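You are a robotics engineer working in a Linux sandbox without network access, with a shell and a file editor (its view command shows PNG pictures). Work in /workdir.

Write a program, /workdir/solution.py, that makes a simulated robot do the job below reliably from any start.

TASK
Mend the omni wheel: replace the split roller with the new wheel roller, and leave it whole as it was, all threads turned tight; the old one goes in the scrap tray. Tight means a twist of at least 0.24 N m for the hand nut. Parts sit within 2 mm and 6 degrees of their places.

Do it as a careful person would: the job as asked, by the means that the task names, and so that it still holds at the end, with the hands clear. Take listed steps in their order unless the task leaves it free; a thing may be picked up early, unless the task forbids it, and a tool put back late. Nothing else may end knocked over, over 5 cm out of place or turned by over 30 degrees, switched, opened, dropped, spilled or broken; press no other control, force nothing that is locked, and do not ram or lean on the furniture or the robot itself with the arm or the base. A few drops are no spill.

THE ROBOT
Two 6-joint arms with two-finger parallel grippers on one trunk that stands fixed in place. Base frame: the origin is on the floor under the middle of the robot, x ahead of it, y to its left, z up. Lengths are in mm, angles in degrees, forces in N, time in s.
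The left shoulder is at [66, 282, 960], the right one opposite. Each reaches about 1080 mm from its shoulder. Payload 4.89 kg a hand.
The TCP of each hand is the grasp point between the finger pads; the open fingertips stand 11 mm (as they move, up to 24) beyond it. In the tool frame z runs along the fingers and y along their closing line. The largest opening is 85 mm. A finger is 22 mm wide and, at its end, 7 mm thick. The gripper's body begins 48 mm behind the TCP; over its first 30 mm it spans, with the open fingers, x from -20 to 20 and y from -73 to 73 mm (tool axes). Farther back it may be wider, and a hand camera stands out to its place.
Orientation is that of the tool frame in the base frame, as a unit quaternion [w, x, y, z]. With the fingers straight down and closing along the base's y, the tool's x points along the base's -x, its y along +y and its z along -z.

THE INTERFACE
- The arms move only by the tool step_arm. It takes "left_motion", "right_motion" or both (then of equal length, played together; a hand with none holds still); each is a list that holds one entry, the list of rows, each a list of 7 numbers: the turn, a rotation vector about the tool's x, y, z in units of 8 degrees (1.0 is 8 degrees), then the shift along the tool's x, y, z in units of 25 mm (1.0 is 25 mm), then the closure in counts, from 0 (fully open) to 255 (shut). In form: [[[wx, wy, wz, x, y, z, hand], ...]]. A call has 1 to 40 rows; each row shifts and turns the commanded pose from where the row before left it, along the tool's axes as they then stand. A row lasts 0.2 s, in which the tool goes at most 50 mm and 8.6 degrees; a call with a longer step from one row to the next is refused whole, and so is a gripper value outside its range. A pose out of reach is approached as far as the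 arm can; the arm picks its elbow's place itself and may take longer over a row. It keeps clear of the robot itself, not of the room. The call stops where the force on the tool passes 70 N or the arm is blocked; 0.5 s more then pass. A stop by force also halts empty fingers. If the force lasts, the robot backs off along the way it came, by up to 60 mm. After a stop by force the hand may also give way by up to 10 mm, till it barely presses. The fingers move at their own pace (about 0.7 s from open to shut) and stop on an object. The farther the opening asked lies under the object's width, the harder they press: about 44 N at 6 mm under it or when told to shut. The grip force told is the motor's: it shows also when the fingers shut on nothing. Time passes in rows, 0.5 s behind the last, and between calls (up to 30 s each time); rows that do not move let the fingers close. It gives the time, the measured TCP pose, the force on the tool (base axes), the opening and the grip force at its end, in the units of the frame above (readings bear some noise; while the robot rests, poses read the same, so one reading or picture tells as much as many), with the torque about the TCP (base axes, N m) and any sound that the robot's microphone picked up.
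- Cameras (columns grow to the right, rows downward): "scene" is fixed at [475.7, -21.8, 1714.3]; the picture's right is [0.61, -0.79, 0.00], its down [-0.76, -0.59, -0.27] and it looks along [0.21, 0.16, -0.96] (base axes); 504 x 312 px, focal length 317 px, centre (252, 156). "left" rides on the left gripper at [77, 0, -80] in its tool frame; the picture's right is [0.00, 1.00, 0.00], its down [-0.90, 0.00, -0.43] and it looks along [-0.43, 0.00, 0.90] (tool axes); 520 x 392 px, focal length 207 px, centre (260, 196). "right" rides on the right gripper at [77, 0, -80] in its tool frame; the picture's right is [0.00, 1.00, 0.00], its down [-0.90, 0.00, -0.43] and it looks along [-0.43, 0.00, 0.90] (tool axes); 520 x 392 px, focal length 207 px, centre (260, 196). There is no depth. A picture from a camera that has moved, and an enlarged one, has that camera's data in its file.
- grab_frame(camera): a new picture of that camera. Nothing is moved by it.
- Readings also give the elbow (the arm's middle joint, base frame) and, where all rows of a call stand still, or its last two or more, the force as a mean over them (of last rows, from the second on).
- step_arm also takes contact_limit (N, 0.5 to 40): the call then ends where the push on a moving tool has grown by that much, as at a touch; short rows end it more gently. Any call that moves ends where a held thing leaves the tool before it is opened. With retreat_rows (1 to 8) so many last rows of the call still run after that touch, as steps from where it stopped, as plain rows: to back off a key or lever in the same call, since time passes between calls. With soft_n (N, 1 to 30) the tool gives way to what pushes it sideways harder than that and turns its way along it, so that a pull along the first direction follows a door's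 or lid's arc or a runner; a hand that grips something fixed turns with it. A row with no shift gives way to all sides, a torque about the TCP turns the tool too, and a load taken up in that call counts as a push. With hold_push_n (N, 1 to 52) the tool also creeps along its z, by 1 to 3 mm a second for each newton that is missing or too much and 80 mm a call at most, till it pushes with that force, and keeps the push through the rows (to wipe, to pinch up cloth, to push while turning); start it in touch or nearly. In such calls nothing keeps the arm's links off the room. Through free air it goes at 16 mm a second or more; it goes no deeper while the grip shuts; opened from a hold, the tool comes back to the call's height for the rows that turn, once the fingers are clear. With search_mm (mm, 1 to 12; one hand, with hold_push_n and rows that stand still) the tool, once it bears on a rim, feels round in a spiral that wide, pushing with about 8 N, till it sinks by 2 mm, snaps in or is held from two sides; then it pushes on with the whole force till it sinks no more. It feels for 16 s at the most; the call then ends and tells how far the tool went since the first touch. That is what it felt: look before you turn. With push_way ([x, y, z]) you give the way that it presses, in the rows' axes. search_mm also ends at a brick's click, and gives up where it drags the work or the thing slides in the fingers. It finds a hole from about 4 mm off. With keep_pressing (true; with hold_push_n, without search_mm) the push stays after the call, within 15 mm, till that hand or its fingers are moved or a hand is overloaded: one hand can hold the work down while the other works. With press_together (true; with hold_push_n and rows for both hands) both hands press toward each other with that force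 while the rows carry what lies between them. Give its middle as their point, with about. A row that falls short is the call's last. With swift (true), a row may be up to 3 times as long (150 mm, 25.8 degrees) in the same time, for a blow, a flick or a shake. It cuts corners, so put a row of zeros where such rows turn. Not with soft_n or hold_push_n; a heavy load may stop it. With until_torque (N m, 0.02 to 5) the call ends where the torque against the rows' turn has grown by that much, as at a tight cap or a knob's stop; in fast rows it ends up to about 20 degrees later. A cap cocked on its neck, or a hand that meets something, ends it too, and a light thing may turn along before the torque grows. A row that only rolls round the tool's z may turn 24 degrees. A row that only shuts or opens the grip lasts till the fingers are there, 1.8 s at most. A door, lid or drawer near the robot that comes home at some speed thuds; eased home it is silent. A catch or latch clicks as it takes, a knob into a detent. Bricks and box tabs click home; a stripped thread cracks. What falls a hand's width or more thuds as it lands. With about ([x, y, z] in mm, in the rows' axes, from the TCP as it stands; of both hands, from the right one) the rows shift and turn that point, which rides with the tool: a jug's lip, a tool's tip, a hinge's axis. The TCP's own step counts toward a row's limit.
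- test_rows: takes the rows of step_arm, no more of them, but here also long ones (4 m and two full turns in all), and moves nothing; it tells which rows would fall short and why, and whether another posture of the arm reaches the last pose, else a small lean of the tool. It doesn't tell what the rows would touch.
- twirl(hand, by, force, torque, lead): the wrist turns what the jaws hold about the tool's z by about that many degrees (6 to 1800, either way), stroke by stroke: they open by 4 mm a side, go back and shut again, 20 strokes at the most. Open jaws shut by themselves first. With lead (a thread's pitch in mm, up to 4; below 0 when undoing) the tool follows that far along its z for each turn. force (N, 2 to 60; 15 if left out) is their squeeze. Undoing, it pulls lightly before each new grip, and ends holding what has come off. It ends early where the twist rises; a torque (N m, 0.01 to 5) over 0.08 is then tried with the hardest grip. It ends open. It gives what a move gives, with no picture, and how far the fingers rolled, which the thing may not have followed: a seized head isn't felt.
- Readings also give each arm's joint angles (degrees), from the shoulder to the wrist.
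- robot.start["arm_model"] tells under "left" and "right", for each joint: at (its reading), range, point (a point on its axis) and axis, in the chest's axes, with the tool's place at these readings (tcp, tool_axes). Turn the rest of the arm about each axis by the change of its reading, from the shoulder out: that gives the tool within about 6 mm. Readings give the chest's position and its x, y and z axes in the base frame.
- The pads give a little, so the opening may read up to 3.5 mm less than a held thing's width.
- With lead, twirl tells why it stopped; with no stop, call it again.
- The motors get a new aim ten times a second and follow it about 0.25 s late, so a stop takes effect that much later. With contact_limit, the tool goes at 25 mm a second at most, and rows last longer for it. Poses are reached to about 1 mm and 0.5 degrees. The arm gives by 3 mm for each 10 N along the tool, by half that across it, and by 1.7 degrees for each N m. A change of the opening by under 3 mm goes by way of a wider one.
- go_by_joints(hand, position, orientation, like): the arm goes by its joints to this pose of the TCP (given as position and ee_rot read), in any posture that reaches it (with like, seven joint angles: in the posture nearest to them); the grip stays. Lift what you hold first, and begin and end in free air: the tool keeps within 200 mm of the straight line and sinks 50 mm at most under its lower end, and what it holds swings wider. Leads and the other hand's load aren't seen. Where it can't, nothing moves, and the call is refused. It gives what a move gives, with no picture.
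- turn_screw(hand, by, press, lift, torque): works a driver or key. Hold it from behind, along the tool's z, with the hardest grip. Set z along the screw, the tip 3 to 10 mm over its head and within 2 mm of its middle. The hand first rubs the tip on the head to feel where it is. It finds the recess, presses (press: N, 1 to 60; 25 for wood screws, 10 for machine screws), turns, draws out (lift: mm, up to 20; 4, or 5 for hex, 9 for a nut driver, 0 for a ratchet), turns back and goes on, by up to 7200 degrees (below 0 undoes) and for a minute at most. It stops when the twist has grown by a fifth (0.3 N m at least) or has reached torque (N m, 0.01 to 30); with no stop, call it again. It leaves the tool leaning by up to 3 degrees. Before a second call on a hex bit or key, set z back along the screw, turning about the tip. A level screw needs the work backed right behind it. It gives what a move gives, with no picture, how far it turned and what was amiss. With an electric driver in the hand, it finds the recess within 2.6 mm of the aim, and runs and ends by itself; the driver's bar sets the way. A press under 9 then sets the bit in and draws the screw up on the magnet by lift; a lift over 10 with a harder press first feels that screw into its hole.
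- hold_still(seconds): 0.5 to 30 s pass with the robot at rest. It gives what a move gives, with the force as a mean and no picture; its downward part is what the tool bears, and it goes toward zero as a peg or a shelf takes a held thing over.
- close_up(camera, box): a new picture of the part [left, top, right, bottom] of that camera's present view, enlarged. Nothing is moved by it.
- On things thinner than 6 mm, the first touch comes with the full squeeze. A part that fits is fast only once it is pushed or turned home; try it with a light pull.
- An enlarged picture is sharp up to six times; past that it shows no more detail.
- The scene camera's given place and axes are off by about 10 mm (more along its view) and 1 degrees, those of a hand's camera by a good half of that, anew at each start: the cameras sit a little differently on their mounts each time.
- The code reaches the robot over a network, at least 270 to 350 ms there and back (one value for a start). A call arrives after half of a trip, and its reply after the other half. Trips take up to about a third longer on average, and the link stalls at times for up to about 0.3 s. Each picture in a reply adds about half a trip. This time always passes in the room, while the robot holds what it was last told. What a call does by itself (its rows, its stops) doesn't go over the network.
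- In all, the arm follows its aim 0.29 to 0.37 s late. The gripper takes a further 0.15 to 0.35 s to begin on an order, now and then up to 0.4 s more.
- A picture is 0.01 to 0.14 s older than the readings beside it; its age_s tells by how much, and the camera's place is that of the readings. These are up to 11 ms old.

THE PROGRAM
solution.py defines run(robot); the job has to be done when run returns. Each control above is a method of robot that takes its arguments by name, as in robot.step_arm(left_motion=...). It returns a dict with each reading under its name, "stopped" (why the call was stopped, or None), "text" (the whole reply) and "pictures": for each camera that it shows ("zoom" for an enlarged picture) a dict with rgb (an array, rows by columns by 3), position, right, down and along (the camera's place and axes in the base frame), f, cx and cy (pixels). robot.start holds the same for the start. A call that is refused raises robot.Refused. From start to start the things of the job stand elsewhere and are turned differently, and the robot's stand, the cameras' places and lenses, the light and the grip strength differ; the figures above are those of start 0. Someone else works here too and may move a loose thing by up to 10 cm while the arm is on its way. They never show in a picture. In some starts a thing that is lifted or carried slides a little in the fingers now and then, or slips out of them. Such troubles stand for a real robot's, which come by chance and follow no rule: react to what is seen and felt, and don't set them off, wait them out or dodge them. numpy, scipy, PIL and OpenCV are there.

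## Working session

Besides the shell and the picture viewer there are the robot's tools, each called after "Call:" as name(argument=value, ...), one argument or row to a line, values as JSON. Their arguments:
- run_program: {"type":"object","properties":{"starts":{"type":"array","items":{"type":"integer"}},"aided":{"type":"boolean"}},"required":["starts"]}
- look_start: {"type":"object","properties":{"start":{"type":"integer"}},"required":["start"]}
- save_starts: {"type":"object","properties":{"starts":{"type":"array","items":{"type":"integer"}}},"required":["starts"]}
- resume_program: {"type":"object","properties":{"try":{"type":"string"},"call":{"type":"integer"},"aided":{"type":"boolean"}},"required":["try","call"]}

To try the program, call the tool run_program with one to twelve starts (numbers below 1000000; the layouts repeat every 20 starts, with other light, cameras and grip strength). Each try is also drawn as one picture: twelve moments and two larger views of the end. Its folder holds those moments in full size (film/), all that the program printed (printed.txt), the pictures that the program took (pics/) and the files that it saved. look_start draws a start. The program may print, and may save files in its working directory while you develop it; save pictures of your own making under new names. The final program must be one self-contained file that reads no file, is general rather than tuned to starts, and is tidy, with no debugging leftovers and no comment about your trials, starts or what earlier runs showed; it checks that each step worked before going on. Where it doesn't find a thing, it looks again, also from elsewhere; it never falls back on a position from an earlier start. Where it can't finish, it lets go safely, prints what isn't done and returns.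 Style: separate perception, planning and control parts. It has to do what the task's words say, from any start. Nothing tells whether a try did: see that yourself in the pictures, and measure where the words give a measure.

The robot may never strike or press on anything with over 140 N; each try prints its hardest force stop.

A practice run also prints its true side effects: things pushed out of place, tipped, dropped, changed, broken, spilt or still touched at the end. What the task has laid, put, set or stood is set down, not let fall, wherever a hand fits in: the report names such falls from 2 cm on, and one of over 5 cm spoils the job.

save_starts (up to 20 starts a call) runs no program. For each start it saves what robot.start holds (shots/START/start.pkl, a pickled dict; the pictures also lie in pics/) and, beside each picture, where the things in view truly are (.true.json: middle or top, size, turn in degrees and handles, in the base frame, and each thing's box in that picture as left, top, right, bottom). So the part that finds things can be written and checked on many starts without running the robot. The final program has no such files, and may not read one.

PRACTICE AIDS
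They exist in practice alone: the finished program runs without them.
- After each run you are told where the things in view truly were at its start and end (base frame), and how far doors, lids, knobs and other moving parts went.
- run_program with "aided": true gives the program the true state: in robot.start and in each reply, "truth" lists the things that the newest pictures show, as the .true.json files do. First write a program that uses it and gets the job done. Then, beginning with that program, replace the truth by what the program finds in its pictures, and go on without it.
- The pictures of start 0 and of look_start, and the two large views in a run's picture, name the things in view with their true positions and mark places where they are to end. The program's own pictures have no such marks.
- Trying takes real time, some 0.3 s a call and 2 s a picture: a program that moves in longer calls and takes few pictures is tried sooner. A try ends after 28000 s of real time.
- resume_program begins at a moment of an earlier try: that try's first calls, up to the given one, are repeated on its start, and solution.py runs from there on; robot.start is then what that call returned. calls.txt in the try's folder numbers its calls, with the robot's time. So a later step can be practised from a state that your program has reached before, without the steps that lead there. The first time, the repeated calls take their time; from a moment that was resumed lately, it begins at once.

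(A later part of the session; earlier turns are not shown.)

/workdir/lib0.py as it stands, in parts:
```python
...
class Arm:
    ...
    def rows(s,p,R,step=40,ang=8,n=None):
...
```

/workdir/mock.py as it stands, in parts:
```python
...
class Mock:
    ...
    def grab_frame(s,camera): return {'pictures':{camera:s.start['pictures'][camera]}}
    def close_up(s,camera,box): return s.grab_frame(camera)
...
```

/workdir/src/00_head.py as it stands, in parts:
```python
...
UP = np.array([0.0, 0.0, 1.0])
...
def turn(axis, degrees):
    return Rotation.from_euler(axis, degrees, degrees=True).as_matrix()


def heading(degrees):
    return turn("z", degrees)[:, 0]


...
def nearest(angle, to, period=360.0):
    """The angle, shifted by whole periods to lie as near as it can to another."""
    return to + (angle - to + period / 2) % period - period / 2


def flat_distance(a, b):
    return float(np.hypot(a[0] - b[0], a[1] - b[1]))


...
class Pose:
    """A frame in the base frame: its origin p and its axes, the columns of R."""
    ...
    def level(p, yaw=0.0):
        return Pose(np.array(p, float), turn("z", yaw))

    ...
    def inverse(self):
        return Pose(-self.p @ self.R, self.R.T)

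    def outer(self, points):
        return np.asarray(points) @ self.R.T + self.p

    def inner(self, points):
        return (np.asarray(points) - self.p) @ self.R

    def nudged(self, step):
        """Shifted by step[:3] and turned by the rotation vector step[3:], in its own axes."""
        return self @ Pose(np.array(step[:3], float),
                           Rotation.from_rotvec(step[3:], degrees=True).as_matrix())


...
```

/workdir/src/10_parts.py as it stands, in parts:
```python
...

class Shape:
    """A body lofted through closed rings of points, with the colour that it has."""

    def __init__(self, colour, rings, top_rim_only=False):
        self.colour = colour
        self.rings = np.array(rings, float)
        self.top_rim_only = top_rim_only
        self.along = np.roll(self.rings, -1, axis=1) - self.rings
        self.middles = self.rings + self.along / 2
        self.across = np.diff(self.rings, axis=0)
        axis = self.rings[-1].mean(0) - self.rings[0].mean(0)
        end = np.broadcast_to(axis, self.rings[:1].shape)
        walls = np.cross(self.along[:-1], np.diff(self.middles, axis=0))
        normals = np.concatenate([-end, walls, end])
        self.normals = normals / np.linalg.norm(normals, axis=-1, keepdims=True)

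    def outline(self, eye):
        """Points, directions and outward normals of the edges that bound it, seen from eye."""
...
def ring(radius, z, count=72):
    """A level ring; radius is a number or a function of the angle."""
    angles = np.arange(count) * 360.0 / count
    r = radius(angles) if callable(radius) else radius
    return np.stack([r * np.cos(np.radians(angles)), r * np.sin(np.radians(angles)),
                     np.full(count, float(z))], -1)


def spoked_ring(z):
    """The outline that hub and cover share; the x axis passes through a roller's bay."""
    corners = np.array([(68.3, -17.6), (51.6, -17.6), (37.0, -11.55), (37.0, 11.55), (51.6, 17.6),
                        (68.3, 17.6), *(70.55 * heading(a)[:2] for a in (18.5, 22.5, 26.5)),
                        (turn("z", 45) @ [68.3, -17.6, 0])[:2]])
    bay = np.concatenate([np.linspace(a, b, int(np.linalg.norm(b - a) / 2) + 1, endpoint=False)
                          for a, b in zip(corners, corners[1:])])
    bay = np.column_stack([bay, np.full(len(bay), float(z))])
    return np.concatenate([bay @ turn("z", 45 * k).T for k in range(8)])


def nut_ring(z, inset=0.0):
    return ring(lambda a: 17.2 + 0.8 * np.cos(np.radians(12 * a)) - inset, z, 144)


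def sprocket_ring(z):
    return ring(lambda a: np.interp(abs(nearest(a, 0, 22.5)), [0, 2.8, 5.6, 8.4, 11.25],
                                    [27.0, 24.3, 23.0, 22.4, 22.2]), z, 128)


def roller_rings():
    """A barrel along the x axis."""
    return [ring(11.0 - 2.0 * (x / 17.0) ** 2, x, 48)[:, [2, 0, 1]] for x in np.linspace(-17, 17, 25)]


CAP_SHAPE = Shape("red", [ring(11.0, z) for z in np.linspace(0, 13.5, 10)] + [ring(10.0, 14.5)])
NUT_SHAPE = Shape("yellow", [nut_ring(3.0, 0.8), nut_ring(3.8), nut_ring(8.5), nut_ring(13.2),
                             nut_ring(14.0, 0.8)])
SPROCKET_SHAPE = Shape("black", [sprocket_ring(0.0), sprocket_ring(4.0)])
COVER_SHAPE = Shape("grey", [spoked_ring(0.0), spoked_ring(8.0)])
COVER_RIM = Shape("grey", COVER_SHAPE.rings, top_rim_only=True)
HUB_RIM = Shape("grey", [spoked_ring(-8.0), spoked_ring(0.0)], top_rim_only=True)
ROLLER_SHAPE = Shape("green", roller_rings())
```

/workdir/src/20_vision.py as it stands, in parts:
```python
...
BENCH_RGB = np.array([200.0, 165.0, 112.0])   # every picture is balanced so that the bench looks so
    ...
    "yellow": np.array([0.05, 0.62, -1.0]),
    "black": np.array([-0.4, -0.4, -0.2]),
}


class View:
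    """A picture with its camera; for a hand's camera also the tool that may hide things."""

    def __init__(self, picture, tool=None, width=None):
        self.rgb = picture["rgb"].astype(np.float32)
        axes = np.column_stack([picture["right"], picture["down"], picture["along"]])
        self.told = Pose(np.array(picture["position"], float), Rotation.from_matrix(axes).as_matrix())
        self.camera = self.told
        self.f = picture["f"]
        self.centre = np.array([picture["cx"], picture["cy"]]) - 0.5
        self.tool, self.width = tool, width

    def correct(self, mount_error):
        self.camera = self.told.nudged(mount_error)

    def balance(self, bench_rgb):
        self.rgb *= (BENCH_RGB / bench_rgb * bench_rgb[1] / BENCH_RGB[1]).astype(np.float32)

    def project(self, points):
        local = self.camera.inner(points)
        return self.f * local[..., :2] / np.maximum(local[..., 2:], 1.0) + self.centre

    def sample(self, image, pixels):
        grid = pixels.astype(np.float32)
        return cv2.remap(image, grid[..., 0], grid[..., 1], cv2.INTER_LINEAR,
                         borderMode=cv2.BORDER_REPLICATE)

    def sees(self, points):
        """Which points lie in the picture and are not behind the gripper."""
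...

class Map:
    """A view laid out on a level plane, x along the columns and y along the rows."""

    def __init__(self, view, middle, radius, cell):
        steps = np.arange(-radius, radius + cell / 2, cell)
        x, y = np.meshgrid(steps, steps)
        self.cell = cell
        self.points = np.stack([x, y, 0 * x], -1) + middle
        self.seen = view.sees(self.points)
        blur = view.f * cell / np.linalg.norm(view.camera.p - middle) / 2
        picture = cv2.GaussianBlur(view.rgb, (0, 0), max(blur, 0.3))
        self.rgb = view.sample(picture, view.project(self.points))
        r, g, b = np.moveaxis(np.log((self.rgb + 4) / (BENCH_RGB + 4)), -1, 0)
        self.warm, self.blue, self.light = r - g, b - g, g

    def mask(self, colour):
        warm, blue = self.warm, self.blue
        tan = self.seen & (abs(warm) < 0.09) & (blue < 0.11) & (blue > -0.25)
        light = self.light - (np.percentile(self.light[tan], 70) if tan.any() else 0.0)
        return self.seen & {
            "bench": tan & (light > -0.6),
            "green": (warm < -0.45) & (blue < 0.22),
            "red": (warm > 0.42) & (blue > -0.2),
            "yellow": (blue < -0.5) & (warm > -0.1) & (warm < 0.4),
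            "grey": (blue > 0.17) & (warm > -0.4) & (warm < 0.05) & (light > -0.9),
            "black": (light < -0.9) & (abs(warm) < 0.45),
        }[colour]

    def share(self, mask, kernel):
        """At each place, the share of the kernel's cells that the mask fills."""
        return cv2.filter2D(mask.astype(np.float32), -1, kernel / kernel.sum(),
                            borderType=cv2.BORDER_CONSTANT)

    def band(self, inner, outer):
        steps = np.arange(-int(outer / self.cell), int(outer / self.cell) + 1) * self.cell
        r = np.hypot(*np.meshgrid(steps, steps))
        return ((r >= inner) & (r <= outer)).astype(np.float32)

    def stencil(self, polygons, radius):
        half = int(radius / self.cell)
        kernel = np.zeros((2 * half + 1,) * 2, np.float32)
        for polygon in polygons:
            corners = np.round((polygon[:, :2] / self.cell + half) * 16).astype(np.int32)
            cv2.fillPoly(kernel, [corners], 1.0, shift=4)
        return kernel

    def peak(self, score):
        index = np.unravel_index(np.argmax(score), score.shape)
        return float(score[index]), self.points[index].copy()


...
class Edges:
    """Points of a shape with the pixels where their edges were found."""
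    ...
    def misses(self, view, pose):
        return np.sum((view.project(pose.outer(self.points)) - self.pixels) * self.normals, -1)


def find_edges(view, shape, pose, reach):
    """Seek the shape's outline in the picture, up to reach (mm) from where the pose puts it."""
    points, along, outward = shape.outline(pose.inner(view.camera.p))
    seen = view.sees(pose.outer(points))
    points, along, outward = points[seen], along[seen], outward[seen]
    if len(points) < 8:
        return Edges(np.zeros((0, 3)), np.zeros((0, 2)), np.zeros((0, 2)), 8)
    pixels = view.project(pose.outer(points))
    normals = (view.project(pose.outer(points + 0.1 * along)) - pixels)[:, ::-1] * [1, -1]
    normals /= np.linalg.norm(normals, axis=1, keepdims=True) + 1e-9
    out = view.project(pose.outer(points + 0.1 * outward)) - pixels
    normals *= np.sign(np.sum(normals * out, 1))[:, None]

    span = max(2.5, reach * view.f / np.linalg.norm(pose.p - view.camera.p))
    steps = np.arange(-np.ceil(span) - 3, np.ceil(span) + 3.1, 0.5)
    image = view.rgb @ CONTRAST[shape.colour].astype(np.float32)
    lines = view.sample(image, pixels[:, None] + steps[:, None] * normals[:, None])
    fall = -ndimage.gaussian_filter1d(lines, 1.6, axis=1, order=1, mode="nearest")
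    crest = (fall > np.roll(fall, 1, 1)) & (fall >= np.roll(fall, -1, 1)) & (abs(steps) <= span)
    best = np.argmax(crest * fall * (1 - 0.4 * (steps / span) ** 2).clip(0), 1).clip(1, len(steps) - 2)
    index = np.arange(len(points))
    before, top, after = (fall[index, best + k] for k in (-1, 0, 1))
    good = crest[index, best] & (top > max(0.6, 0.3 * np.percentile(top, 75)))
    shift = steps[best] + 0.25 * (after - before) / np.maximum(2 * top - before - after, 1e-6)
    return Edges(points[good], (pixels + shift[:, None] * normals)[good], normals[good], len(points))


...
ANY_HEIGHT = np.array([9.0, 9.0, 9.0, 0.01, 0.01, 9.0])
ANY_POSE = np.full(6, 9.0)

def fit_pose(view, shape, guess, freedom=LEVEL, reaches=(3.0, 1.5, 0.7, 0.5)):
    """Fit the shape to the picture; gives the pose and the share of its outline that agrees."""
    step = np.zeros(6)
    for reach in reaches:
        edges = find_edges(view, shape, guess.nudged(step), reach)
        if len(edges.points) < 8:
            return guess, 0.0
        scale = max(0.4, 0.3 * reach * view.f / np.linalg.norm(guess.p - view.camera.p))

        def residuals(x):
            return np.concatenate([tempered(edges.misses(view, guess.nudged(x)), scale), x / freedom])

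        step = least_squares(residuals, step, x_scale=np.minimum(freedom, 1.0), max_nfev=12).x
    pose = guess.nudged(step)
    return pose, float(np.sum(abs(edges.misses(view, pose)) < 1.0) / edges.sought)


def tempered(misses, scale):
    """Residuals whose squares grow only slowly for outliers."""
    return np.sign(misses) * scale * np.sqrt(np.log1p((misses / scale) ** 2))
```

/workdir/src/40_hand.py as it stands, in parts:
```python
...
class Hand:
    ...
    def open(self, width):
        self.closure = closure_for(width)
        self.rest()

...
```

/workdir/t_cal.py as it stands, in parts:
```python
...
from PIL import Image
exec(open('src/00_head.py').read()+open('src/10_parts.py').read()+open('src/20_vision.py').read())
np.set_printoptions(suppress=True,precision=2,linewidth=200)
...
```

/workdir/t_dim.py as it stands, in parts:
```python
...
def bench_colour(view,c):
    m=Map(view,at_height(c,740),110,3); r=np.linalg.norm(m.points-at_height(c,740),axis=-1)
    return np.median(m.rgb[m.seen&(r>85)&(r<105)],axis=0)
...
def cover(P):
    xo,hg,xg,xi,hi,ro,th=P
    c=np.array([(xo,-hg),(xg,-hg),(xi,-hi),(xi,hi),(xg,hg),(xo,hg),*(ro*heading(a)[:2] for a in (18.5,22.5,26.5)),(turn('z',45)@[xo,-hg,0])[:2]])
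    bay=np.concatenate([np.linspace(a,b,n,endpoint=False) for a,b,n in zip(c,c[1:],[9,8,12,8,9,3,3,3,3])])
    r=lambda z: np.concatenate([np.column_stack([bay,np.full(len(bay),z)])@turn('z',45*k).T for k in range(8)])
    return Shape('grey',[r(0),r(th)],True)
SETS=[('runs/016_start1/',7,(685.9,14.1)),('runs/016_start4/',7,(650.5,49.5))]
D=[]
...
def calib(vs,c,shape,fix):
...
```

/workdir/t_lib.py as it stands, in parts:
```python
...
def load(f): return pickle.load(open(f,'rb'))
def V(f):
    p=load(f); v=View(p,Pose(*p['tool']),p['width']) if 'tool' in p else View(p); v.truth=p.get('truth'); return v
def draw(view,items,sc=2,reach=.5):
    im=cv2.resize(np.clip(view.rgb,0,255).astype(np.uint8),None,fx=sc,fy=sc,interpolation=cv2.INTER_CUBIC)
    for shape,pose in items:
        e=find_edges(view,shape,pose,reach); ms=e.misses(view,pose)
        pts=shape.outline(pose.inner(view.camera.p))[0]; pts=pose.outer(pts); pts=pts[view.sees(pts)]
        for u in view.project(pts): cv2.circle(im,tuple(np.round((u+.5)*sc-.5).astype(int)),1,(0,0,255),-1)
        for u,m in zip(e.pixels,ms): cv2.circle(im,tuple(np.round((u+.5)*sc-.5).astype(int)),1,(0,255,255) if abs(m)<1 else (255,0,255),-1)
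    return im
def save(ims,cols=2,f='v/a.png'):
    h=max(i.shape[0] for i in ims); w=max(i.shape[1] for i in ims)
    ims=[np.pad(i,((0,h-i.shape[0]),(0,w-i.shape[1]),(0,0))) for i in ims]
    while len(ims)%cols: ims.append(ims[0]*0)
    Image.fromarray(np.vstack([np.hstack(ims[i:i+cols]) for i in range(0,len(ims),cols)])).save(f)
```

```bash
cd /workdir
cat > t_dim2.py <<'E'
exec(open('t_dim.py').read().split("if __name__")[0])
(d,n,c),(vs,_,bc)=SETS[0],D[0]
off=np.array([-.48,.75,0])
for v in vs: v.told=Pose(v.told.p+off,v.told.R); v.camera=v.told
good=[vs[i] for i in (0,2,3,4,5)]
P0=np.array([68.3,17.6,51.6,37.0,11.55,70.55,7.])
def get(nm,x):
    v=V(d+nm+'.pkl'); v.balance(bc); v.told=Pose(v.told.p+off,v.told.R); v.correct(x[:6]); return v
def dimfit(make,P,items,prior,its=4,reach=.8):
    # items: (view, pose, freedom); signed distance through re-sampled outline
    from scipy.spatial import cKDTree
    P=np.array(P,float); P0=P.copy(); S=np.zeros((len(items),6))
    for it in range(its):
        sh=make(P); E=[find_edges(v,sh,p.nudged(s),reach if it else 2*reach) for (v,p,f),s in zip(items,S)]
        idx=[cKDTree(sh.middles.reshape(-1,3).tolist()+(sh.rings[:-1]+sh.across/2).reshape(-1,3).tolist()).query(e.points)[1] for e in E]
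        def res(z):
            sh=make(z[:len(P)]); allp=np.concatenate([sh.middles.reshape(-1,3),(sh.rings[:-1]+sh.across/2).reshape(-1,3)]); out=[(z[:len(P)]-P0)/prior]
            for (v,p,f),e,i,s in zip(items,E,idx,z[len(P):].reshape(-1,6)):
                out+=[tempered(Edges(allp[i],e.pixels,e.normals,0).misses(v,p.nudged(s)),.6),s/f]
            return np.concatenate(out)
        z=least_squares(res,np.concatenate([P,S.ravel()]),max_nfev=15).x; P=z[:len(P)]; S=z[len(P):].reshape(-1,6)
    sh=make(P); poses=[p.nudged(s) for (v,p,f),s in zip(items,S)]
    print('P',P)
    for (v,p,f),q in zip(items,poses):
        e=find_edges(v,sh,q,reach); m=e.misses(v,q); print('   ',q.p,round(q.yaw,2),len(m),e.sought,round(float(np.median(m)),2),round(float(np.median(abs(m))),2))
    return P,sh,poses
x,w,E=calib(good,c,cover(P0),0); print(x)
FIX=np.full(6,.01)
if __name__=='__main__':
    P,sh,_=dimfit(cover,P0,[(v,w,FIX) for v in good]+[(get('cov2_hover',x),Pose.level([699,175.5,740],2),LEVEL)],3)
    x,w,E=calib(good,c,sh,0); print(x)
    def cap(P): r,h,ch,cr,z0=P; return Shape('red',[ring(r,z) for z in np.linspace(z0,h-ch,10)]+[ring(r-cr,h)])
    def nut(P): r,a,z0,h,ch=P; g=lambda z,i=0: ring(lambda t:r+a*np.cos(np.radians(12*t))-i,z,144); return Shape('yellow',[g(z0,ch),g(z0+ch),g((z0+h)/2),g(h-ch),g(h,ch)])
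    def spr(P): g=lambda z: ring(lambda a: np.interp(abs(nearest(a,0,22.5)),[0,2.8125,5.625,8.4375,11.25],P[:5]),z,128); return Shape('black',[g(0.),g(P[5])])
    def rol(P): r,b,l=P; return Shape('green',[ring(r-b*t*t,t*l,48)[:,[2,0,1]] for t in np.linspace(-1,1,25)])
    ims=[]
    def show(items,sh,poses):
        for (v,_,_),p in zip(items,poses):
            im=draw(v,[(sh,p)],2); u=(v.project(p.outer([0,0,5.]))*2).astype(int); ims.append(np.pad(im,((300,300),(300,300),(0,0)))[u[1]+300-220:u[1]+300+200,u[0]+300-240:u[0]+300+240])
    it=[(get('cap2_hover',x),Pose.level([626.3,123.5,740]),LEVEL),(get('cap_hover',x),Pose.level([685.9,14.1,816.5]),np.array([.01,.01,3,.01,.01,.01])),(get('cap_up',x),None,np.array([3,3,3,.01,.01,.01]))]
    it[2]=(it[2][0],Pose.level(it[2][0].tool.p+[0,0,-23.8]),it[2][2])
    P,sh,ps=dimfit(cap,[11,14.5,1,1,0],it,np.array([1,1,1,1,.01])); show(it,sh,ps)
    it=[(get('nut2_hover',x),Pose.level([571,88.5,740],-52),LEVEL),(get('nut_hover',x),Pose.level([685.9,14.1,801],-135),FIX),(get('nut_grip',x),Pose.level([685.9,14.1,801],-135),FIX)]
    P,sh,ps=dimfit(nut,[17.2,.8,3,14,.8],it,1); show(it,sh,ps)
    it=[(get('spr2_hover',x),Pose.level([520.4,30,740],-133),LEVEL),(get('spr_hover',x),Pose.level([685.9,14.1,785],-133),LEVEL),(get('spr_up',x),None,ANY_HEIGHT)]
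    it[2]=(it[2][0],Pose.level(it[2][0].tool.p+[0,0,-28.8],-133),it[2][2])
    P,sh,ps=dimfit(spr,[27,24.3,23,22.4,22.2,4],it,1); show(it,sh,ps)
    it=[(get('new_hover',x),Pose.level([827,3,757],60),LEVEL),(get('new_grip',x),Pose.level([827,3,757],60),LEVEL),(get('new_done',x),Pose.level([623.9,12.1,764],-88),LEVEL)]
    P,sh,ps=dimfit(rol,[11,2,17],it,1); show(it,sh,ps)
    save(ims,3)
E
python t_dim2.py
```

```text
[ 0.91  1.24  0.98 -0.43  0.23  0.16  0.04  0.13  0.57  0.36]
P [68.25 17.77 52.28 36.94 11.47 70.66  6.99]
    [685.93  14.23 767.57] 0.36 340 368 -0.02 0.16
    [685.94  14.24 767.57] 0.36 343 363 0.01 0.18
    [685.93  14.22 767.57] 0.36 327 337 0.06 0.22
    [685.94  14.23 767.57] 0.36 346 371 -0.01 0.16
    [685.94  14.23 767.57] 0.36 344 363 -0.02 0.14
    [699.61 175.68 740.01] 2.28 309 321 -0.04 0.2
[ 0.83  1.11  0.78 -0.47  0.25  0.18  0.05  0.15  0.57  0.35]
P [10.91 12.64  2.72  0.97  0.  ]
    [626.3  122.92 740.  ] -0.32 92 92 0.08 0.1
    [685.9   14.1  817.58] 0.0 92 92 -0.01 0.16
    [685.99  12.47 861.83] 0.0 27 63 -0.03 0.14
P [17.21  0.63  3.64 14.32  1.11]
    [571.69  88.29 740.  ] -51.75 152 156 0.12 0.19
    [685.9  14.1 801. ] -135.0 156 156 -0.42 0.51
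    [685.9  14.1 801. ] -135.0 87 111 0.18 0.38
P [28.15 25.49 23.88 23.42 23.01  1.76]
    [520.78  29.4  740.  ] -132.8 150 150 -0.06 0.28
    [686.4   13.58 785.  ] -132.86 145 154 0.05 0.29
    [686.07  13.61 857.36] -132.72 56 68 -0.05 0.37
P [10.88  1.88 16.23]
    [827.61   3.31 757.  ] 60.62 77 96 -0.01 0.12
    [827.34   3.51 757.  ] 60.58 24 53 -0.27 0.27
    [623.78  12.45 764.  ] -88.32 76 96 0.11 0.16
```

View /workdir/v/a.png

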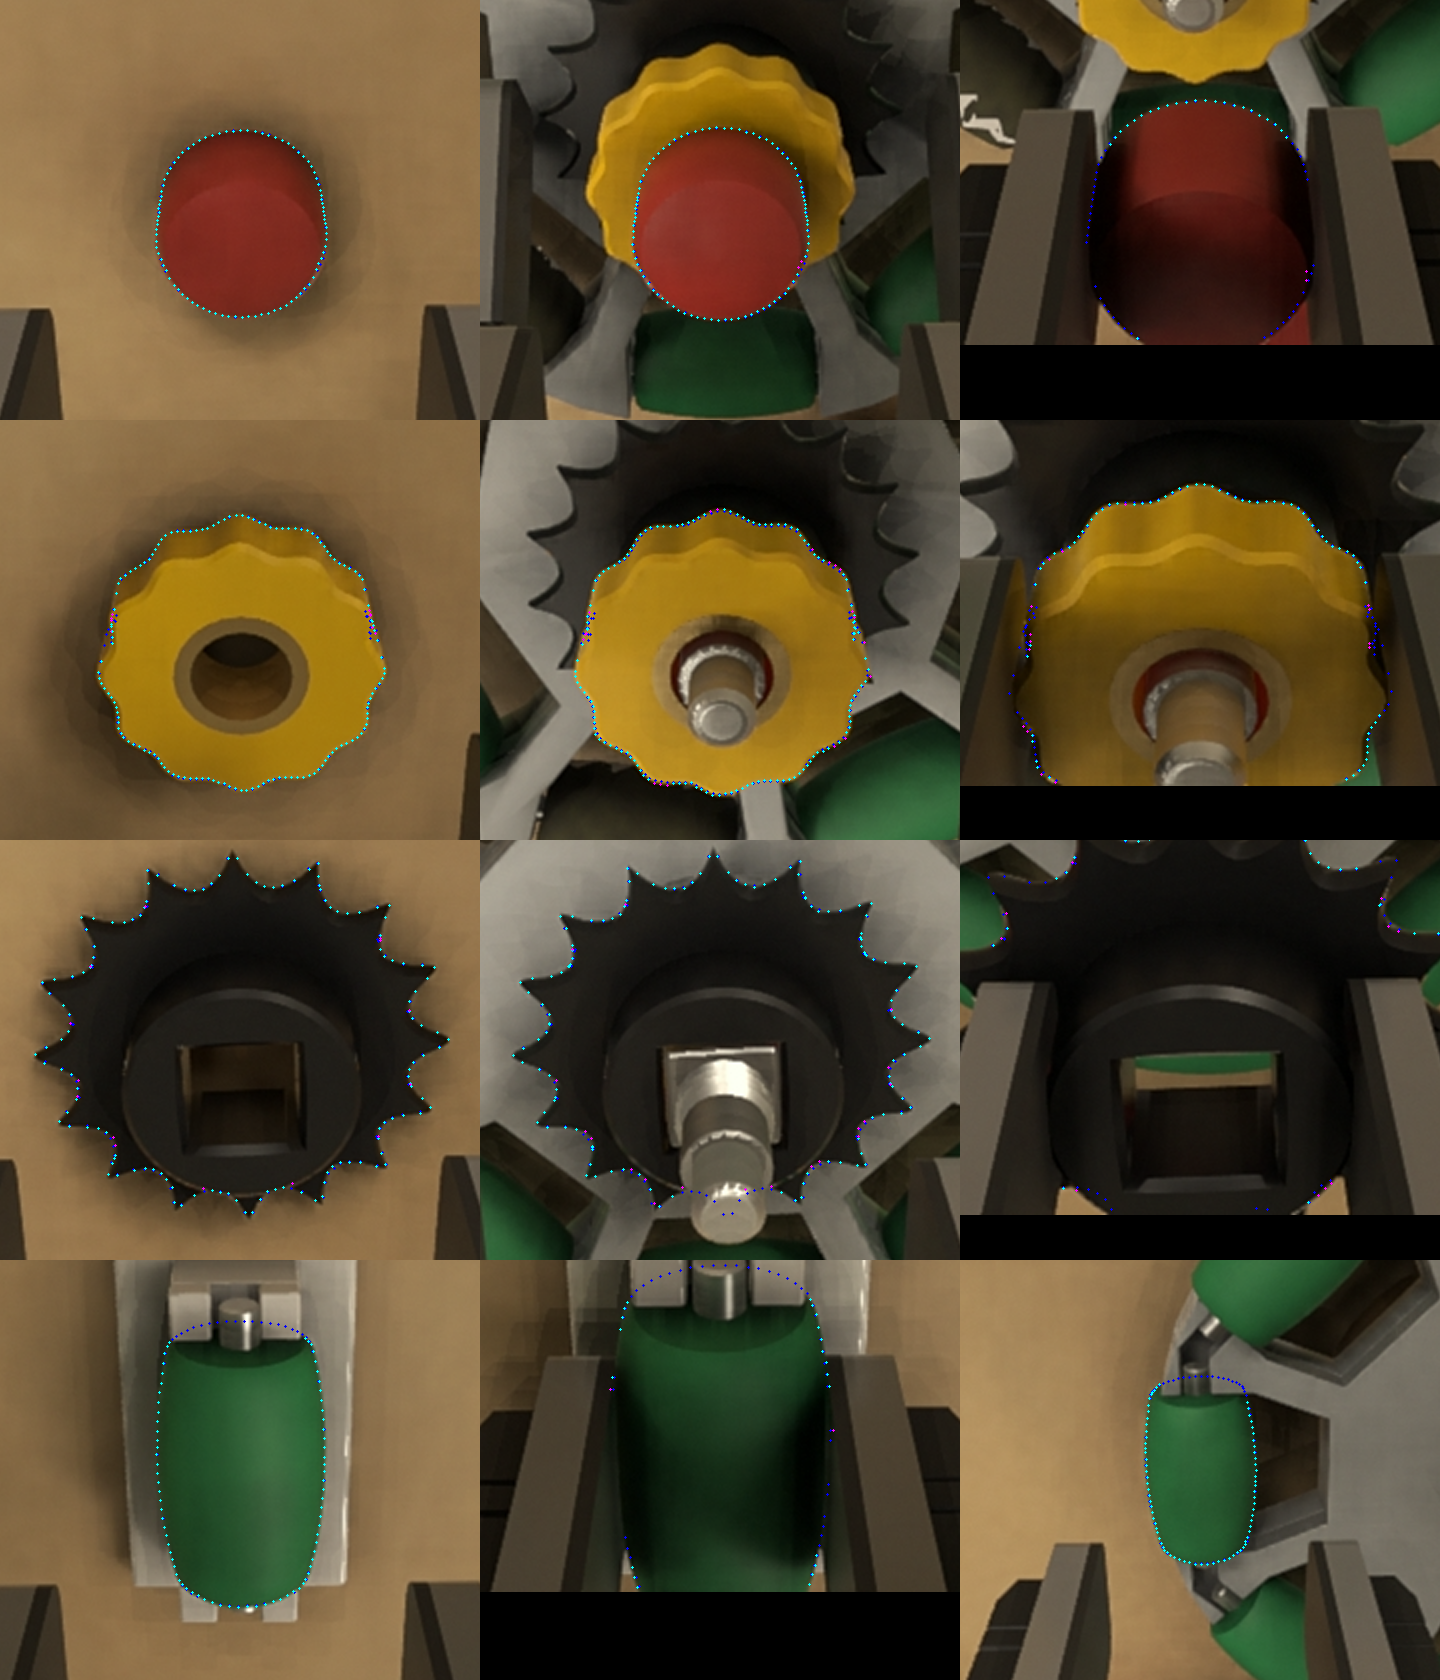

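```bash
cd /workdir && python - <<'E'
s=open('src/10_parts.py').read()
s=s[:s.index('class Shape:')]+'''class Shape:
    """A body lofted through closed rings of points."""

    def __init__(self, rings, top_rim_only=False):
        self.rings = np.array(rings, float)
        self.top_rim_only = top_rim_only
'''+s[s.index('        self.along = np.roll'):s.index('def spoked_ring')]+'''def spoked_ring(z):
    """The outline that hub and cover share; the x axis passes through a roller's bay."""
    corners = np.array([(68.3, -17.75), (52.3, -17.75), (37.0, -11.45), (37.0, 11.45), (52.3, 17.75),
                        (68.3, 17.75), *(70.65 * heading(a)[:2] for a in (18.5, 22.5, 26.5)),
                        (turn("z", 45) @ [68.3, -17.75, 0])[:2]])
    bay = np.concatenate([np.linspace(a, b, int(np.linalg.norm(b - a) / 2) + 1, endpoint=False)
                          for a, b in zip(corners, corners[1:])])
    bay = np.column_stack([bay, np.full(len(bay), float(z))])
    return np.concatenate([bay @ turn("z", 45 * k).T for k in range(8)])


def nut_ring(z, inset=0.0):
    return ring(lambda a: 17.2 + 0.65 * np.cos(np.radians(12 * a)) - inset, z, 144)


def sprocket_ring(z):
    return ring(lambda a: np.interp(abs(nearest(a, 0, 22.5)), [0, 2.8, 5.6, 8.4, 11.25],
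                                    [28.0, 25.3, 23.7, 23.2, 22.85]), z, 128)


def oblong(length, width):
    return np.array([[1, 1, 0], [-1, 1, 0], [-1, -1, 0], [1, -1, 0]]) * [length / 2, width / 2, 0]


@dataclass(frozen=True, eq=False)
class Part:
    """What is known of a thing. Its origin is the middle of its underside, or a roller's middle."""
    name: str
    colour: str
    footprint: np.ndarray        # its outline from above ...
    waist: float                 # ... at this height over the origin
    period: float                # it looks the same when turned by this much
    shape: Shape = None
    width: float = 0.0           # between the fingers
    opening: float = 0.0         # of the fingers as they come down round it
    grip: float = 0.0            # the TCP's height over the origin
    seat: Pose = None            # its place in the hub's frame
    underside: float = 0.0       # how far it reaches below the origin

    @property
    def radius(self):
        return float(np.linalg.norm(self.footprint[:, :2], axis=1).max())


BARREL = Shape([ring(10.9 - 1.9 * t * t, 16.2 * t, 48)[:, [2, 0, 1]] for t in np.linspace(-1, 1, 25)])

CAP = Part("hub cap", "red", ring(11, 0), 7, 360,
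           Shape([ring(10.9, z) for z in np.linspace(1, 11, 10)] + [ring(9.95, 13.7)]),
           width=22, opening=36, grip=26.5, seat=Pose.level([0, 0, 49.5]))
NUT = Part("hand nut", "yellow", nut_ring(0), 9, 30,
           Shape([nut_ring(3.4, 1.1), nut_ring(4.5), nut_ring(8.7), nut_ring(12.9), nut_ring(14, 1.1)]),
           width=35.3, opening=48, grip=26.5, seat=Pose.level([0, 0, 34]))
SPROCKET = Part("sprocket", "black", sprocket_ring(0), 2, 22.5,
                Shape([sprocket_ring(1), sprocket_ring(3)]),
                width=30, opening=42, grip=30, seat=Pose.level([0, 0, 18]))
COVER = Part("cover", "grey", spoked_ring(0), 5, 45,
             Shape([spoked_ring(0), spoked_ring(7)], top_rim_only=True),
             width=40, opening=52, grip=32.5, seat=Pose.level([0, 0, 0]))
NEW_ROLLER = Part("new roller", "green", oblong(33, 20), 0, 180, BARREL,
                  width=21.5, opening=29, grip=21.5, seat=Pose.level([62, 0, -3], 90), underside=11)
OLD_ROLLER = replace(NEW_ROLLER, name="split roller", colour="olive")
HUB = Part("hub", "grey", spoked_ring(0), 0, 45,
           Shape([spoked_ring(-8), spoked_ring(0)], top_rim_only=True))
TRAY = Part("scrap tray", "red", oblong(110, 90), 24, 180)

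HUB_HEIGHT = 27.0        # of the hub's top face, the origin of its frame, over the bench
SHAFT_LENGTH = 58.0      # over that face
CRADLE_HEIGHT = 17.0     # of the new roller's middle over the bench
CRADLE_RADIUS = 33.0
TRAY_FLOOR = 4.0
THREAD_PITCH = 1.75
THREAD_LENGTH = 10.5
'''
open('src/10_parts.py','w').write(s)

s=open('src/20_vision.py').read()
s=s.replace('''    "black": np.array([-0.4, -0.4, -0.2]),
}
''','''    "black": np.array([-0.4, -0.4, -0.2]),
    "olive": np.array([-1.0, 0.3, 0.2]),
}


def tints(rgb):
    """Logarithms of how much redder, bluer and lighter than the bench a colour is."""
    r, g, b = np.moveaxis(np.log((rgb + 4) / (BENCH_RGB + 4)), -1, 0)
    return r - g, b - g, g
''')
s=s.replace('''        self.camera = self.told
''','''        self.camera = self.told
''')
a=s.index('    def correct(self'); b=s.index('    def project(self')
s=s[:a]+'''    def bench_colour(self):
        """The commonest tan in the picture, or None if there is hardly any."""
        pixels = self.rgb[::3, ::3].reshape(-1, 3)
        warm, blue, light = tints(pixels)
        tan = (abs(warm) < 0.2) & (abs(blue + 0.03) < 0.25) & (light > -1.0)
        for _ in range(4):
            if tan.mean() < 0.02:
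                return None
            colour = np.median(pixels[tan], axis=0)
            middle = tints(colour)
            tan = (abs(warm - middle[0]) < 0.07) & (abs(blue - middle[1]) < 0.1) & (light > -1.0)
        return colour

    def balance(self, bench_rgb):
        if bench_rgb is not None:
            self.rgb *= (BENCH_RGB / bench_rgb).astype(np.float32)
        return self

'''+s[b:]
a=s.index('class Map:'); b=s.index('    def share(self')
s=s[:a]+'''class Map:
    """Views laid out on a level plane, x along the columns and y along the rows."""

    def __init__(self, views, middle, radius, cell):
        steps = np.arange(-radius, radius + cell / 2, cell)
        x, y = np.meshgrid(steps, steps)
        self.cell = cell
        self.points = np.stack([x, y, 0 * x], -1) + middle
        self.seen = np.array([view.sees(self.points) for view in views])
        layers = []
        for view in views:
            blur = view.f * cell / np.linalg.norm(view.camera.p - middle) / 3
            picture = cv2.GaussianBlur(view.rgb, (0, 0), max(blur, 0.3))
            layers.append(view.sample(picture, view.project(self.points)))
        self.warm, self.blue, self.light = tints(np.array(layers))

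    def mask(self, colour):
        """At each place, the share of the views which show that colour there."""
        warm, blue, light = self.warm, self.blue, self.light
        shows = {
            "bench": (abs(warm) < 0.1) & (blue < 0.12) & (blue > -0.25) & (light > -0.7),
            "green": (warm < -0.45) & (blue < 0.25),
            "red": (warm > 0.42) & (blue > -0.05),
            "yellow": (blue < -0.5) & (warm > -0.1) & (warm < 0.4),
            "grey": (blue > 0.17) & (warm > -0.4) & (warm < 0.05) & (light > -0.9),
            "black": (light < -1.0) & (abs(warm) < 0.45),
            "olive": (light < -0.6) & (warm < -0.04) & (warm > -0.45) & (blue < 0.25),
        }[colour]
        return np.sum(shows & self.seen, 0) / np.maximum(np.sum(self.seen, 0), 1)

    def distance(self, point):
        return np.linalg.norm(self.points[..., :2] - point[:2], axis=-1)

'''+s[b:]
a=s.index('    def stencil(self'); b=s.index('    def peak(self')
s=s[:a]+'''    def stencil(self, outline, yaw, radius):
        half = int(radius / self.cell)
        corners = (outline @ turn("z", yaw).T)[:, :2] / self.cell + half
        return cv2.fillPoly(np.zeros((2 * half + 1,) * 2, np.float32),
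                            [np.round(corners * 16).astype(np.int32)], 1.0, shift=4)

'''+s[b:]
s=s.replace('def find_edges(view, shape, pose, reach):\n    """Seek the shape\'s outline','def find_edges(view, part, pose, reach):\n    """Seek the part\'s outline')
s=s.replace('= shape.outline(pose.inner','= part.shape.outline(pose.inner').replace('CONTRAST[shape.colour]','CONTRAST[part.colour]')
s=s.replace('def fit_pose(view, shape, guess,','def fit_pose(view, part, guess,').replace('Fit the shape to the picture','Fit the part to the picture').replace('find_edges(view, shape, guess','find_edges(view, part, guess')
s=s.rstrip()+'''


def match_part(views, part, middle, radius, cell, shunned=(), surround=None):
    """The score and level pose of the likeliest patch of the part's colour and outline.

    Shunned are (point, radius) pairs; surround is the colour that the patch has to lie amid.
    """
    chart = Map(views, middle + part.waist * UP, radius + part.radius + 32, cell)
    mask, handicap = chart.mask(part.colour), 9.0 * (chart.distance(middle) > radius)
    for point, keep_off in shunned:
        handicap += 9.0 * (chart.distance(point) < keep_off)
    if surround:
        amid = chart.share(chart.mask(surround), chart.band(part.radius + 16, part.radius + 30))
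        handicap += 2 * np.maximum(0.55 - amid, 0)
    found = []
    for yaw in np.arange(0, part.period, part.period / 15) if part.period in (45, 180) else [0.0]:
        inside = chart.stencil(part.footprint, yaw, part.radius + 12)
        gap = ndimage.distance_transform_edt(inside == 0) * cell
        halo = ((gap > 4) & (gap < 11)).astype(np.float32)
        score, point = chart.peak(chart.share(mask, inside) - chart.share(mask, halo) - handicap)
        found.append((score, Pose.level(point - part.waist * UP, yaw)))
    return max(found, key=lambda item: item[0])


def measure_part(view, part, near, radius):
    """The exact pose of a part that lies level within radius of a pose, or None."""
    score, rough = match_part([view], part, near.p, radius, 1.0)
    if score < 0.35:
        return None
    starts = np.arange(4) * part.period / 4 if part.period < 45 else [0.0]
    pose, share = max((fit_pose(view, part, Pose.level(rough.p, rough.yaw + yaw)) for yaw in starts),
                      key=lambda fit: fit[1])
    yaw = near.yaw if part is CAP else nearest(pose.yaw, near.yaw, part.period)
    return Pose.level(pose.p, yaw) if share > 0.4 else None


def measure_held(view, part, expected):
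    """The pose of the part in the fingers: as high and level as expected unless it clearly slid."""
    kept, kept_share = fit_pose(view, part, expected)
    slid, slid_share = max((fit_pose(view, part, expected.nudged([0, 0, -drop, 0, 0, 0]), ANY_POSE)
                            for drop in (0, 4, 8)), key=lambda fit: fit[1])
    change = kept.inverse() @ slid
    if slid_share > max(kept_share + 0.08, 0.35) and (abs(change.p[2]) > 1.2 or change.tilt > 3):
        return slid
    return kept if kept_share > 0.25 else expected


def spot_wheel(view, bench_z):
    """The score and place of the likeliest ring of green rollers amid bare bench."""
    chart = Map([view], np.array([650.0, 0.0, bench_z + HUB_HEIGHT]), 620, 4.0)
    green = chart.mask("green")
    rollers = np.minimum(chart.share(green, chart.band(50, 74)), 0.45)
    amid = np.minimum(chart.share(chart.mask("bench"), chart.band(82, 104)), 0.6)
    return chart.peak(rollers * amid / 0.27 - 2 * chart.share(green, chart.band(0, 36)))


def measure_wheel(view, near, heights=(0.0,)):
    """The pose of the closed wheel near a point, and the share of the cover's rim that agrees."""
    found = []
    for height in heights:
        chart = Map([view], near + (height + COVER.waist) * UP, 115, 1.5)
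        grey, green = chart.mask("grey"), chart.mask("green")
        for yaw in range(0, 45, 3):
            spokes = chart.stencil(COVER.footprint, yaw, 72)
            score, point = chart.peak(chart.share(grey, spokes * chart.band(40, 72))
                                      + chart.share(green, (1 - spokes) * chart.band(52, 72)))
            found.append((score, Pose.level(point - COVER.waist * UP, yaw)))
    likeliest = sorted(found, key=lambda item: -item[0])[:len(heights)]
    return max((fit_pose(view, COVER, pose, ANY_HEIGHT, (5.0, 3.0, 1.5, 0.7, 0.5))
                for _, pose in likeliest), key=lambda fit: fit[1])


def calibrate(views, poses):
    """Find the error of the camera's mount and the wheel's pose that make all the views agree.

    poses holds the wheel's pose as each view alone shows it. Also gives the share that agrees.
    """
    rough = Pose.level(np.mean([pose.p for pose in poses], 0), poses[0].yaw)
    cameras = [view.camera for view in views]
    edges = [find_edges(view, COVER, Pose.level(pose.p, nearest(pose.yaw, rough.yaw, 45)), 0.6)
             for view, pose in zip(views, poses)]

    def wheel_for(x):
        for view, camera in zip(views, cameras):
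            view.camera = camera.nudged(x[:6])
        return rough.nudged([*x[6:9], 0, 0, x[9]])

    def misses(x):
        wheel = wheel_for(x)
        return np.concatenate([found.misses(view, wheel) for view, found in zip(views, edges)])

    x = np.zeros(10)
    for scale in (5.0, 0.5, 0.5, 0.5):
        x = least_squares(lambda x: np.concatenate([tempered(misses(x), scale), x / 30]), x, max_nfev=25).x
        edges = [find_edges(view, COVER, wheel_for(x), 0.6) for view in views]
    return x[:6], wheel_for(x), np.sum(abs(misses(x)) < 1.0) / sum(found.sought for found in edges)


def green_shares(views, hub):
    """How much green each of the eight bays shows, beginning at the hub's x axis."""
    chart = Map(views, hub.p + 5 * UP, 80, 1.5)
    green = chart.mask("green")
    return np.array([green[chart.distance(hub.outer(62 * heading(45 * bay))) < 7].mean()
                     for bay in range(8)])


class Eye:
    """A hand's camera, with what has been learnt of its mount and its colours."""

    def __init__(self, hand):
        self.hand = hand
        self.whole = View(hand.robot.start["pictures"][hand.side])
        self.mount = hand.pose.inverse() @ self.whole.told
        self.mount_error = np.zeros(6)
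        self.bench_rgb = self.whole.bench_colour()
        self.sightings = []

    def look(self, point=None, radius=0.0):
        """A new view: the whole picture, or one enlarged round a point."""
        hand = self.hand
        if point is None:
            reply = hand.robot.grab_frame(camera=hand.side)
        else:
            reply = hand.robot.close_up(camera=hand.side, box=self.box(point, radius))
        view = View(next(iter(reply["pictures"].values())), hand.pose, hand.width)
        self.sightings.append((hand.pose, view.told.p))
        if point is None and view.bench_colour() is not None:
            self.bench_rgb = view.bench_colour()
        return self.correct(view.balance(self.bench_rgb))

    def box(self, point, radius):
        self.whole.camera = (self.hand.pose @ self.mount).nudged(self.mount_error)
        size = np.array(self.whole.rgb.shape[1::-1])
        depth = self.whole.camera.inner(point)[2]
        half = size / 2 * np.clip(2 * radius * self.whole.f / depth / size[1], 0.2, 1.0)
        middle = np.clip(self.whole.project(point), half, size - half)
        return [int(round(edge)) for edge in (*(middle - half), *(middle + half))]

    def correct(self, view):
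        """Allow for the mount's error, and for the steady shift between camera and arm readings."""
        design = np.vstack([np.hstack([tool.R, np.eye(3)[:, :2]]) for tool, _ in self.sightings])
        gaps = np.concatenate([place - tool.outer(self.mount.p) for tool, place in self.sightings])
        shift = np.linalg.solve(design.T @ design + 0.01 * np.eye(5), design.T @ gaps)[3:]
        view.camera = Pose(view.told.p - [*shift, 0], view.told.R).nudged(self.mount_error)
        return view
'''
open('src/20_vision.py','w').write(s)
E
cat > t3.py <<'E'
exec(open('t_lib.py').read())
import json
for k in range(20):
    s=load(f'shots/{k}/start.pkl'); T=json.load(open(glob.glob(f'shots/{k}/pics/*scene*.true.json')[0])); T=T if isinstance(T,list) else T['things']
    c=[t['centre'] for t in T if t['name']=='hub cap']; c=np.array(c[0]) if c else np.zeros(3); out=[]
    for cam,p in s['pictures'].items():
        tool=None
        if cam!='scene':
            q=s[cam+'_ee_rot']; tool=Pose(np.array(s[cam+'_position']),Rotation.from_quat([*q[1:],q[0]]).as_matrix())
        v=View(p,tool,85); bc=v.bench_colour(); v.balance(bc); sc,pt=spot_wheel(v,740)
        out.append(f'{cam} {None if bc is None else np.round(tints(bc),2)} {sc:.2f} {flat_distance(pt,c):4.0f}')
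    print(k,' | '.join(out))
E
python t3.py
```

```text
0 scene [ 0.    0.05 -0.19] 0.94   25 | right [-0.04  0.21 -0.57] 0.59  185 | left [-0.04  0.18 -0.56] 0.76  370
1 scene [-0.04  0.03 -0.15] 1.00   23 | right [-0.11  0.23 -0.27] 0.17  115 | left [-0.03  0.2  -0.4 ] 0.87    4
2 scene [-0.1   0.18 -0.26] 0.95   20 | right [-0.1   0.23 -0.16] 0.47   21 | left [ 0.03 -0.01  0.01] 1.00   10
3 scene [-0.03  0.04 -0.13] 0.94   13 | right [-0.04  0.06 -0.2 ] 1.00    9 | left [-0.01  0.05 -0.17] 0.47    7
4 scene [-0.05  0.04 -0.21] 1.00    4 | right [-0.01  0.03 -0.14] 0.83    5 | left [-0.06  0.2  -0.33] 0.94    5
5 scene [-0.01  0.14 -0.43] 0.78   16 | right [ 0.02 -0.01 -0.2 ] 1.00    7 | left [ 0.02 -0.02 -0.2 ] 1.00    4
6 scene [ 0.02  0.04 -0.17] 1.00   31 | right [ 0.03  0.03 -0.44] 0.97    4 | left [-0.03  0.06 -0.17] 1.00   13
7 scene [-0.    0.04  0.02] 1.00    7 | right [0.01 0.05 0.01] 0.81    7 | left [ 0.    0.05 -0.09] 0.91   14
8 scene [-0.05  0.18 -0.17] 0.94    5 | right [-0.01  0.05  0.07] 0.84    9 | left [-0.09  0.2  -0.15] 0.87    6
9 scene [-0.07  0.18 -0.26] 0.91    7 | right [-0.06  0.19 -0.02] 0.31   13 | left [-0.08  0.19 -0.38] 0.92   11
10 scene [-0.04  0.11 -0.15] 1.00   24 | right [-0.06  0.12 -0.13] 1.00   11 | left [-0.    0.08 -0.09] 1.00   14
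11 scene [-0.06  0.07 -0.23] 1.00   30 | right [-0.07  0.09 -0.24] 1.00   11 | left [-0.09  0.09 -0.22] 1.00    9
12 scene [-0.03  0.07 -0.33] 1.00   15 | right [-0.04  0.08 -0.27] 1.00    7 | left [-0.07  0.09 -0.25] 0.93   10
13 scene [-0.05  0.06 -0.09] 1.00   21 | right [-0.04  0.07 -0.22] 1.00    4 | left [-0.01  0.02 -0.18] 0.93    6
14 scene [-0.01  0.15 -0.18] 0.83   11 | right [-0.11  0.2  -0.29] 0.70    4 | left [-0.05  0.18 -0.38] 0.82  193
15 scene [-0.02  0.05 -0.2 ] 1.00   25 | right [-0.16  0.2  -0.25] 0.32    5 | left [-0.05  0.22 -0.36] 0.76    8
16 scene [-0.08  0.2  -0.17] 0.88    5 | right [-0.01  0.06 -0.04] 0.92    8 | left [-0.05  0.05 -0.05] 0.76   15
17 scene [-0.08  0.11 -0.16] 1.00    4 | right [-0.03  0.11 -0.02] 1.00    6 | left [-0.05  0.11  0.03] 1.00    7
18 scene [ 0.06 -0.03 -0.32] 0.97   11 | right [-0.05  0.22 -0.42] 0.84    7 | left [ 0.01  0.19 -0.42] 0.89    8
19 scene [-0.    0.04  0.03] 0.97    4 | right [-0.01  0.05 -0.05] 0.93   14 | left [-0.02  0.04  0.03] 1.00   11
```

```bash
cd /workdir && python - <<'E'
s=open('src/20_vision.py').read()
a=s.index('    def bench_colour'); b=s.index('    def balance')
s=s[:a]+'''    def bench_colour(self):
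        """The deepest tan that fills a fair part of the picture, or None."""
        pixels = cv2.blur(self.rgb, (3, 3))[::3, ::3].reshape(-1, 3)
        warm, blue, light = tints(pixels)
        tan = (abs(warm) < 0.18) & (light > -0.8)
        levels = np.arange(-0.2, 0.2, 0.01)
        shares = np.array([np.mean(tan & (abs(blue - level) < 0.025)) for level in levels])
        peaks = (shares > 0.035) & (shares == ndimage.maximum_filter1d(shares, 9))
        if not peaks.any():
            return None
        return np.median(pixels[tan & (abs(blue - levels[peaks][0]) < 0.035)], axis=0)

'''+s[b:]
open('src/20_vision.py','w').write(s)
E
python t3.py
```

```text
0 scene [-0.    0.05 -0.19] 0.92   25 | right [-0.01  0.04 -0.25] 0.37  108 | left [ 0.01  0.01 -0.23] 0.59    7
1 scene [-0.04  0.04 -0.15] 1.00   23 | right [ 0.02  0.01 -0.26] 1.00   10 | left [ 0.03  0.01 -0.19] 0.95    4
2 scene [-0.01  0.   -0.03] 1.00   24 | right [ 0.02  0.01 -0.08] 0.90   18 | left [ 0.03 -0.01 -0.  ] 1.00   10
3 scene [-0.03  0.05 -0.13] 0.94   13 | right [-0.04  0.04 -0.24] 1.00    9 | left [-0.01  0.05 -0.18] 0.47    7
4 scene [-0.05  0.04 -0.21] 1.00    4 | right [-0.01  0.03 -0.16] 0.84    5 | left [-0.01  0.02 -0.09] 0.98    5
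5 scene [ 0.07 -0.07 -0.23] 0.89   16 | right [ 0.03 -0.02 -0.23] 1.00    7 | left [ 0.02 -0.02 -0.2 ] 1.00    4
6 scene [ 0.02  0.04 -0.18] 1.00   31 | right [ 0.03  0.03 -0.45] 0.97    4 | left [-0.02  0.06 -0.18] 1.00   13
7 scene [-0.01  0.04  0.03] 1.00    7 | right [ 0.01  0.03 -0.01] 0.80    7 | left [ 0.01  0.05 -0.09] 0.91   14
8 scene [ 0.04 -0.01 -0.02] 1.00    5 | right [-0.01  0.04  0.08] 0.84    9 | left [-0.02  0.04  0.01] 0.94    6
9 scene [0.   0.01 0.05] 0.98    7 | right [ 0.04 -0.01  0.05] 0.80    4 | left [-0.02  0.02 -0.16] 0.99   14
10 scene [-0.04  0.11 -0.15] 1.00   24 | right [-0.06  0.11 -0.15] 1.00   11 | left [ 0.    0.07 -0.09] 1.00   14
11 scene [-0.06  0.07 -0.24] 1.00   30 | right [-0.07  0.08 -0.29] 1.00   11 | left [-0.09  0.08 -0.22] 1.00    9
12 scene [-0.03  0.07 -0.32] 1.00   18 | right [-0.04  0.08 -0.31] 1.00    7 | left [-0.07  0.09 -0.25] 0.93   10
13 scene [-0.05  0.06 -0.09] 1.00   21 | right [-0.03  0.04 -0.25] 1.00    7 | left [-0.01  0.02 -0.18] 0.93    6
14 scene [ 0.07 -0.04  0.05] 0.94   11 | right [-0.01  0.   -0.17] 0.98    3 | left [ 0.   -0.01 -0.17] 0.66   13
15 scene [-0.02  0.05 -0.2 ] 1.00   25 | right [-0.04 -0.02 -0.19] 1.00    3 | left [-0.01  0.04 -0.12] 0.83    8
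16 scene [-0.01  0.03  0.04] 0.96    5 | right [-0.01  0.05 -0.06] 0.92    8 | left [-0.05  0.05 -0.05] 0.76   15
17 scene [-0.08  0.1  -0.17] 1.00    4 | right [-0.02  0.09 -0.07] 1.00    6 | left [-0.05  0.11  0.03] 1.00    7
18 scene [ 0.06 -0.02 -0.32] 0.97   11 | right [ 0.03  0.   -0.28] 0.91    7 | left [ 0.05 -0.   -0.19] 0.92    8
19 scene [-0.    0.03  0.03] 0.97    4 | right [-0.01  0.04 -0.08] 0.93   14 | left [-0.02  0.04  0.03] 1.00   11
```

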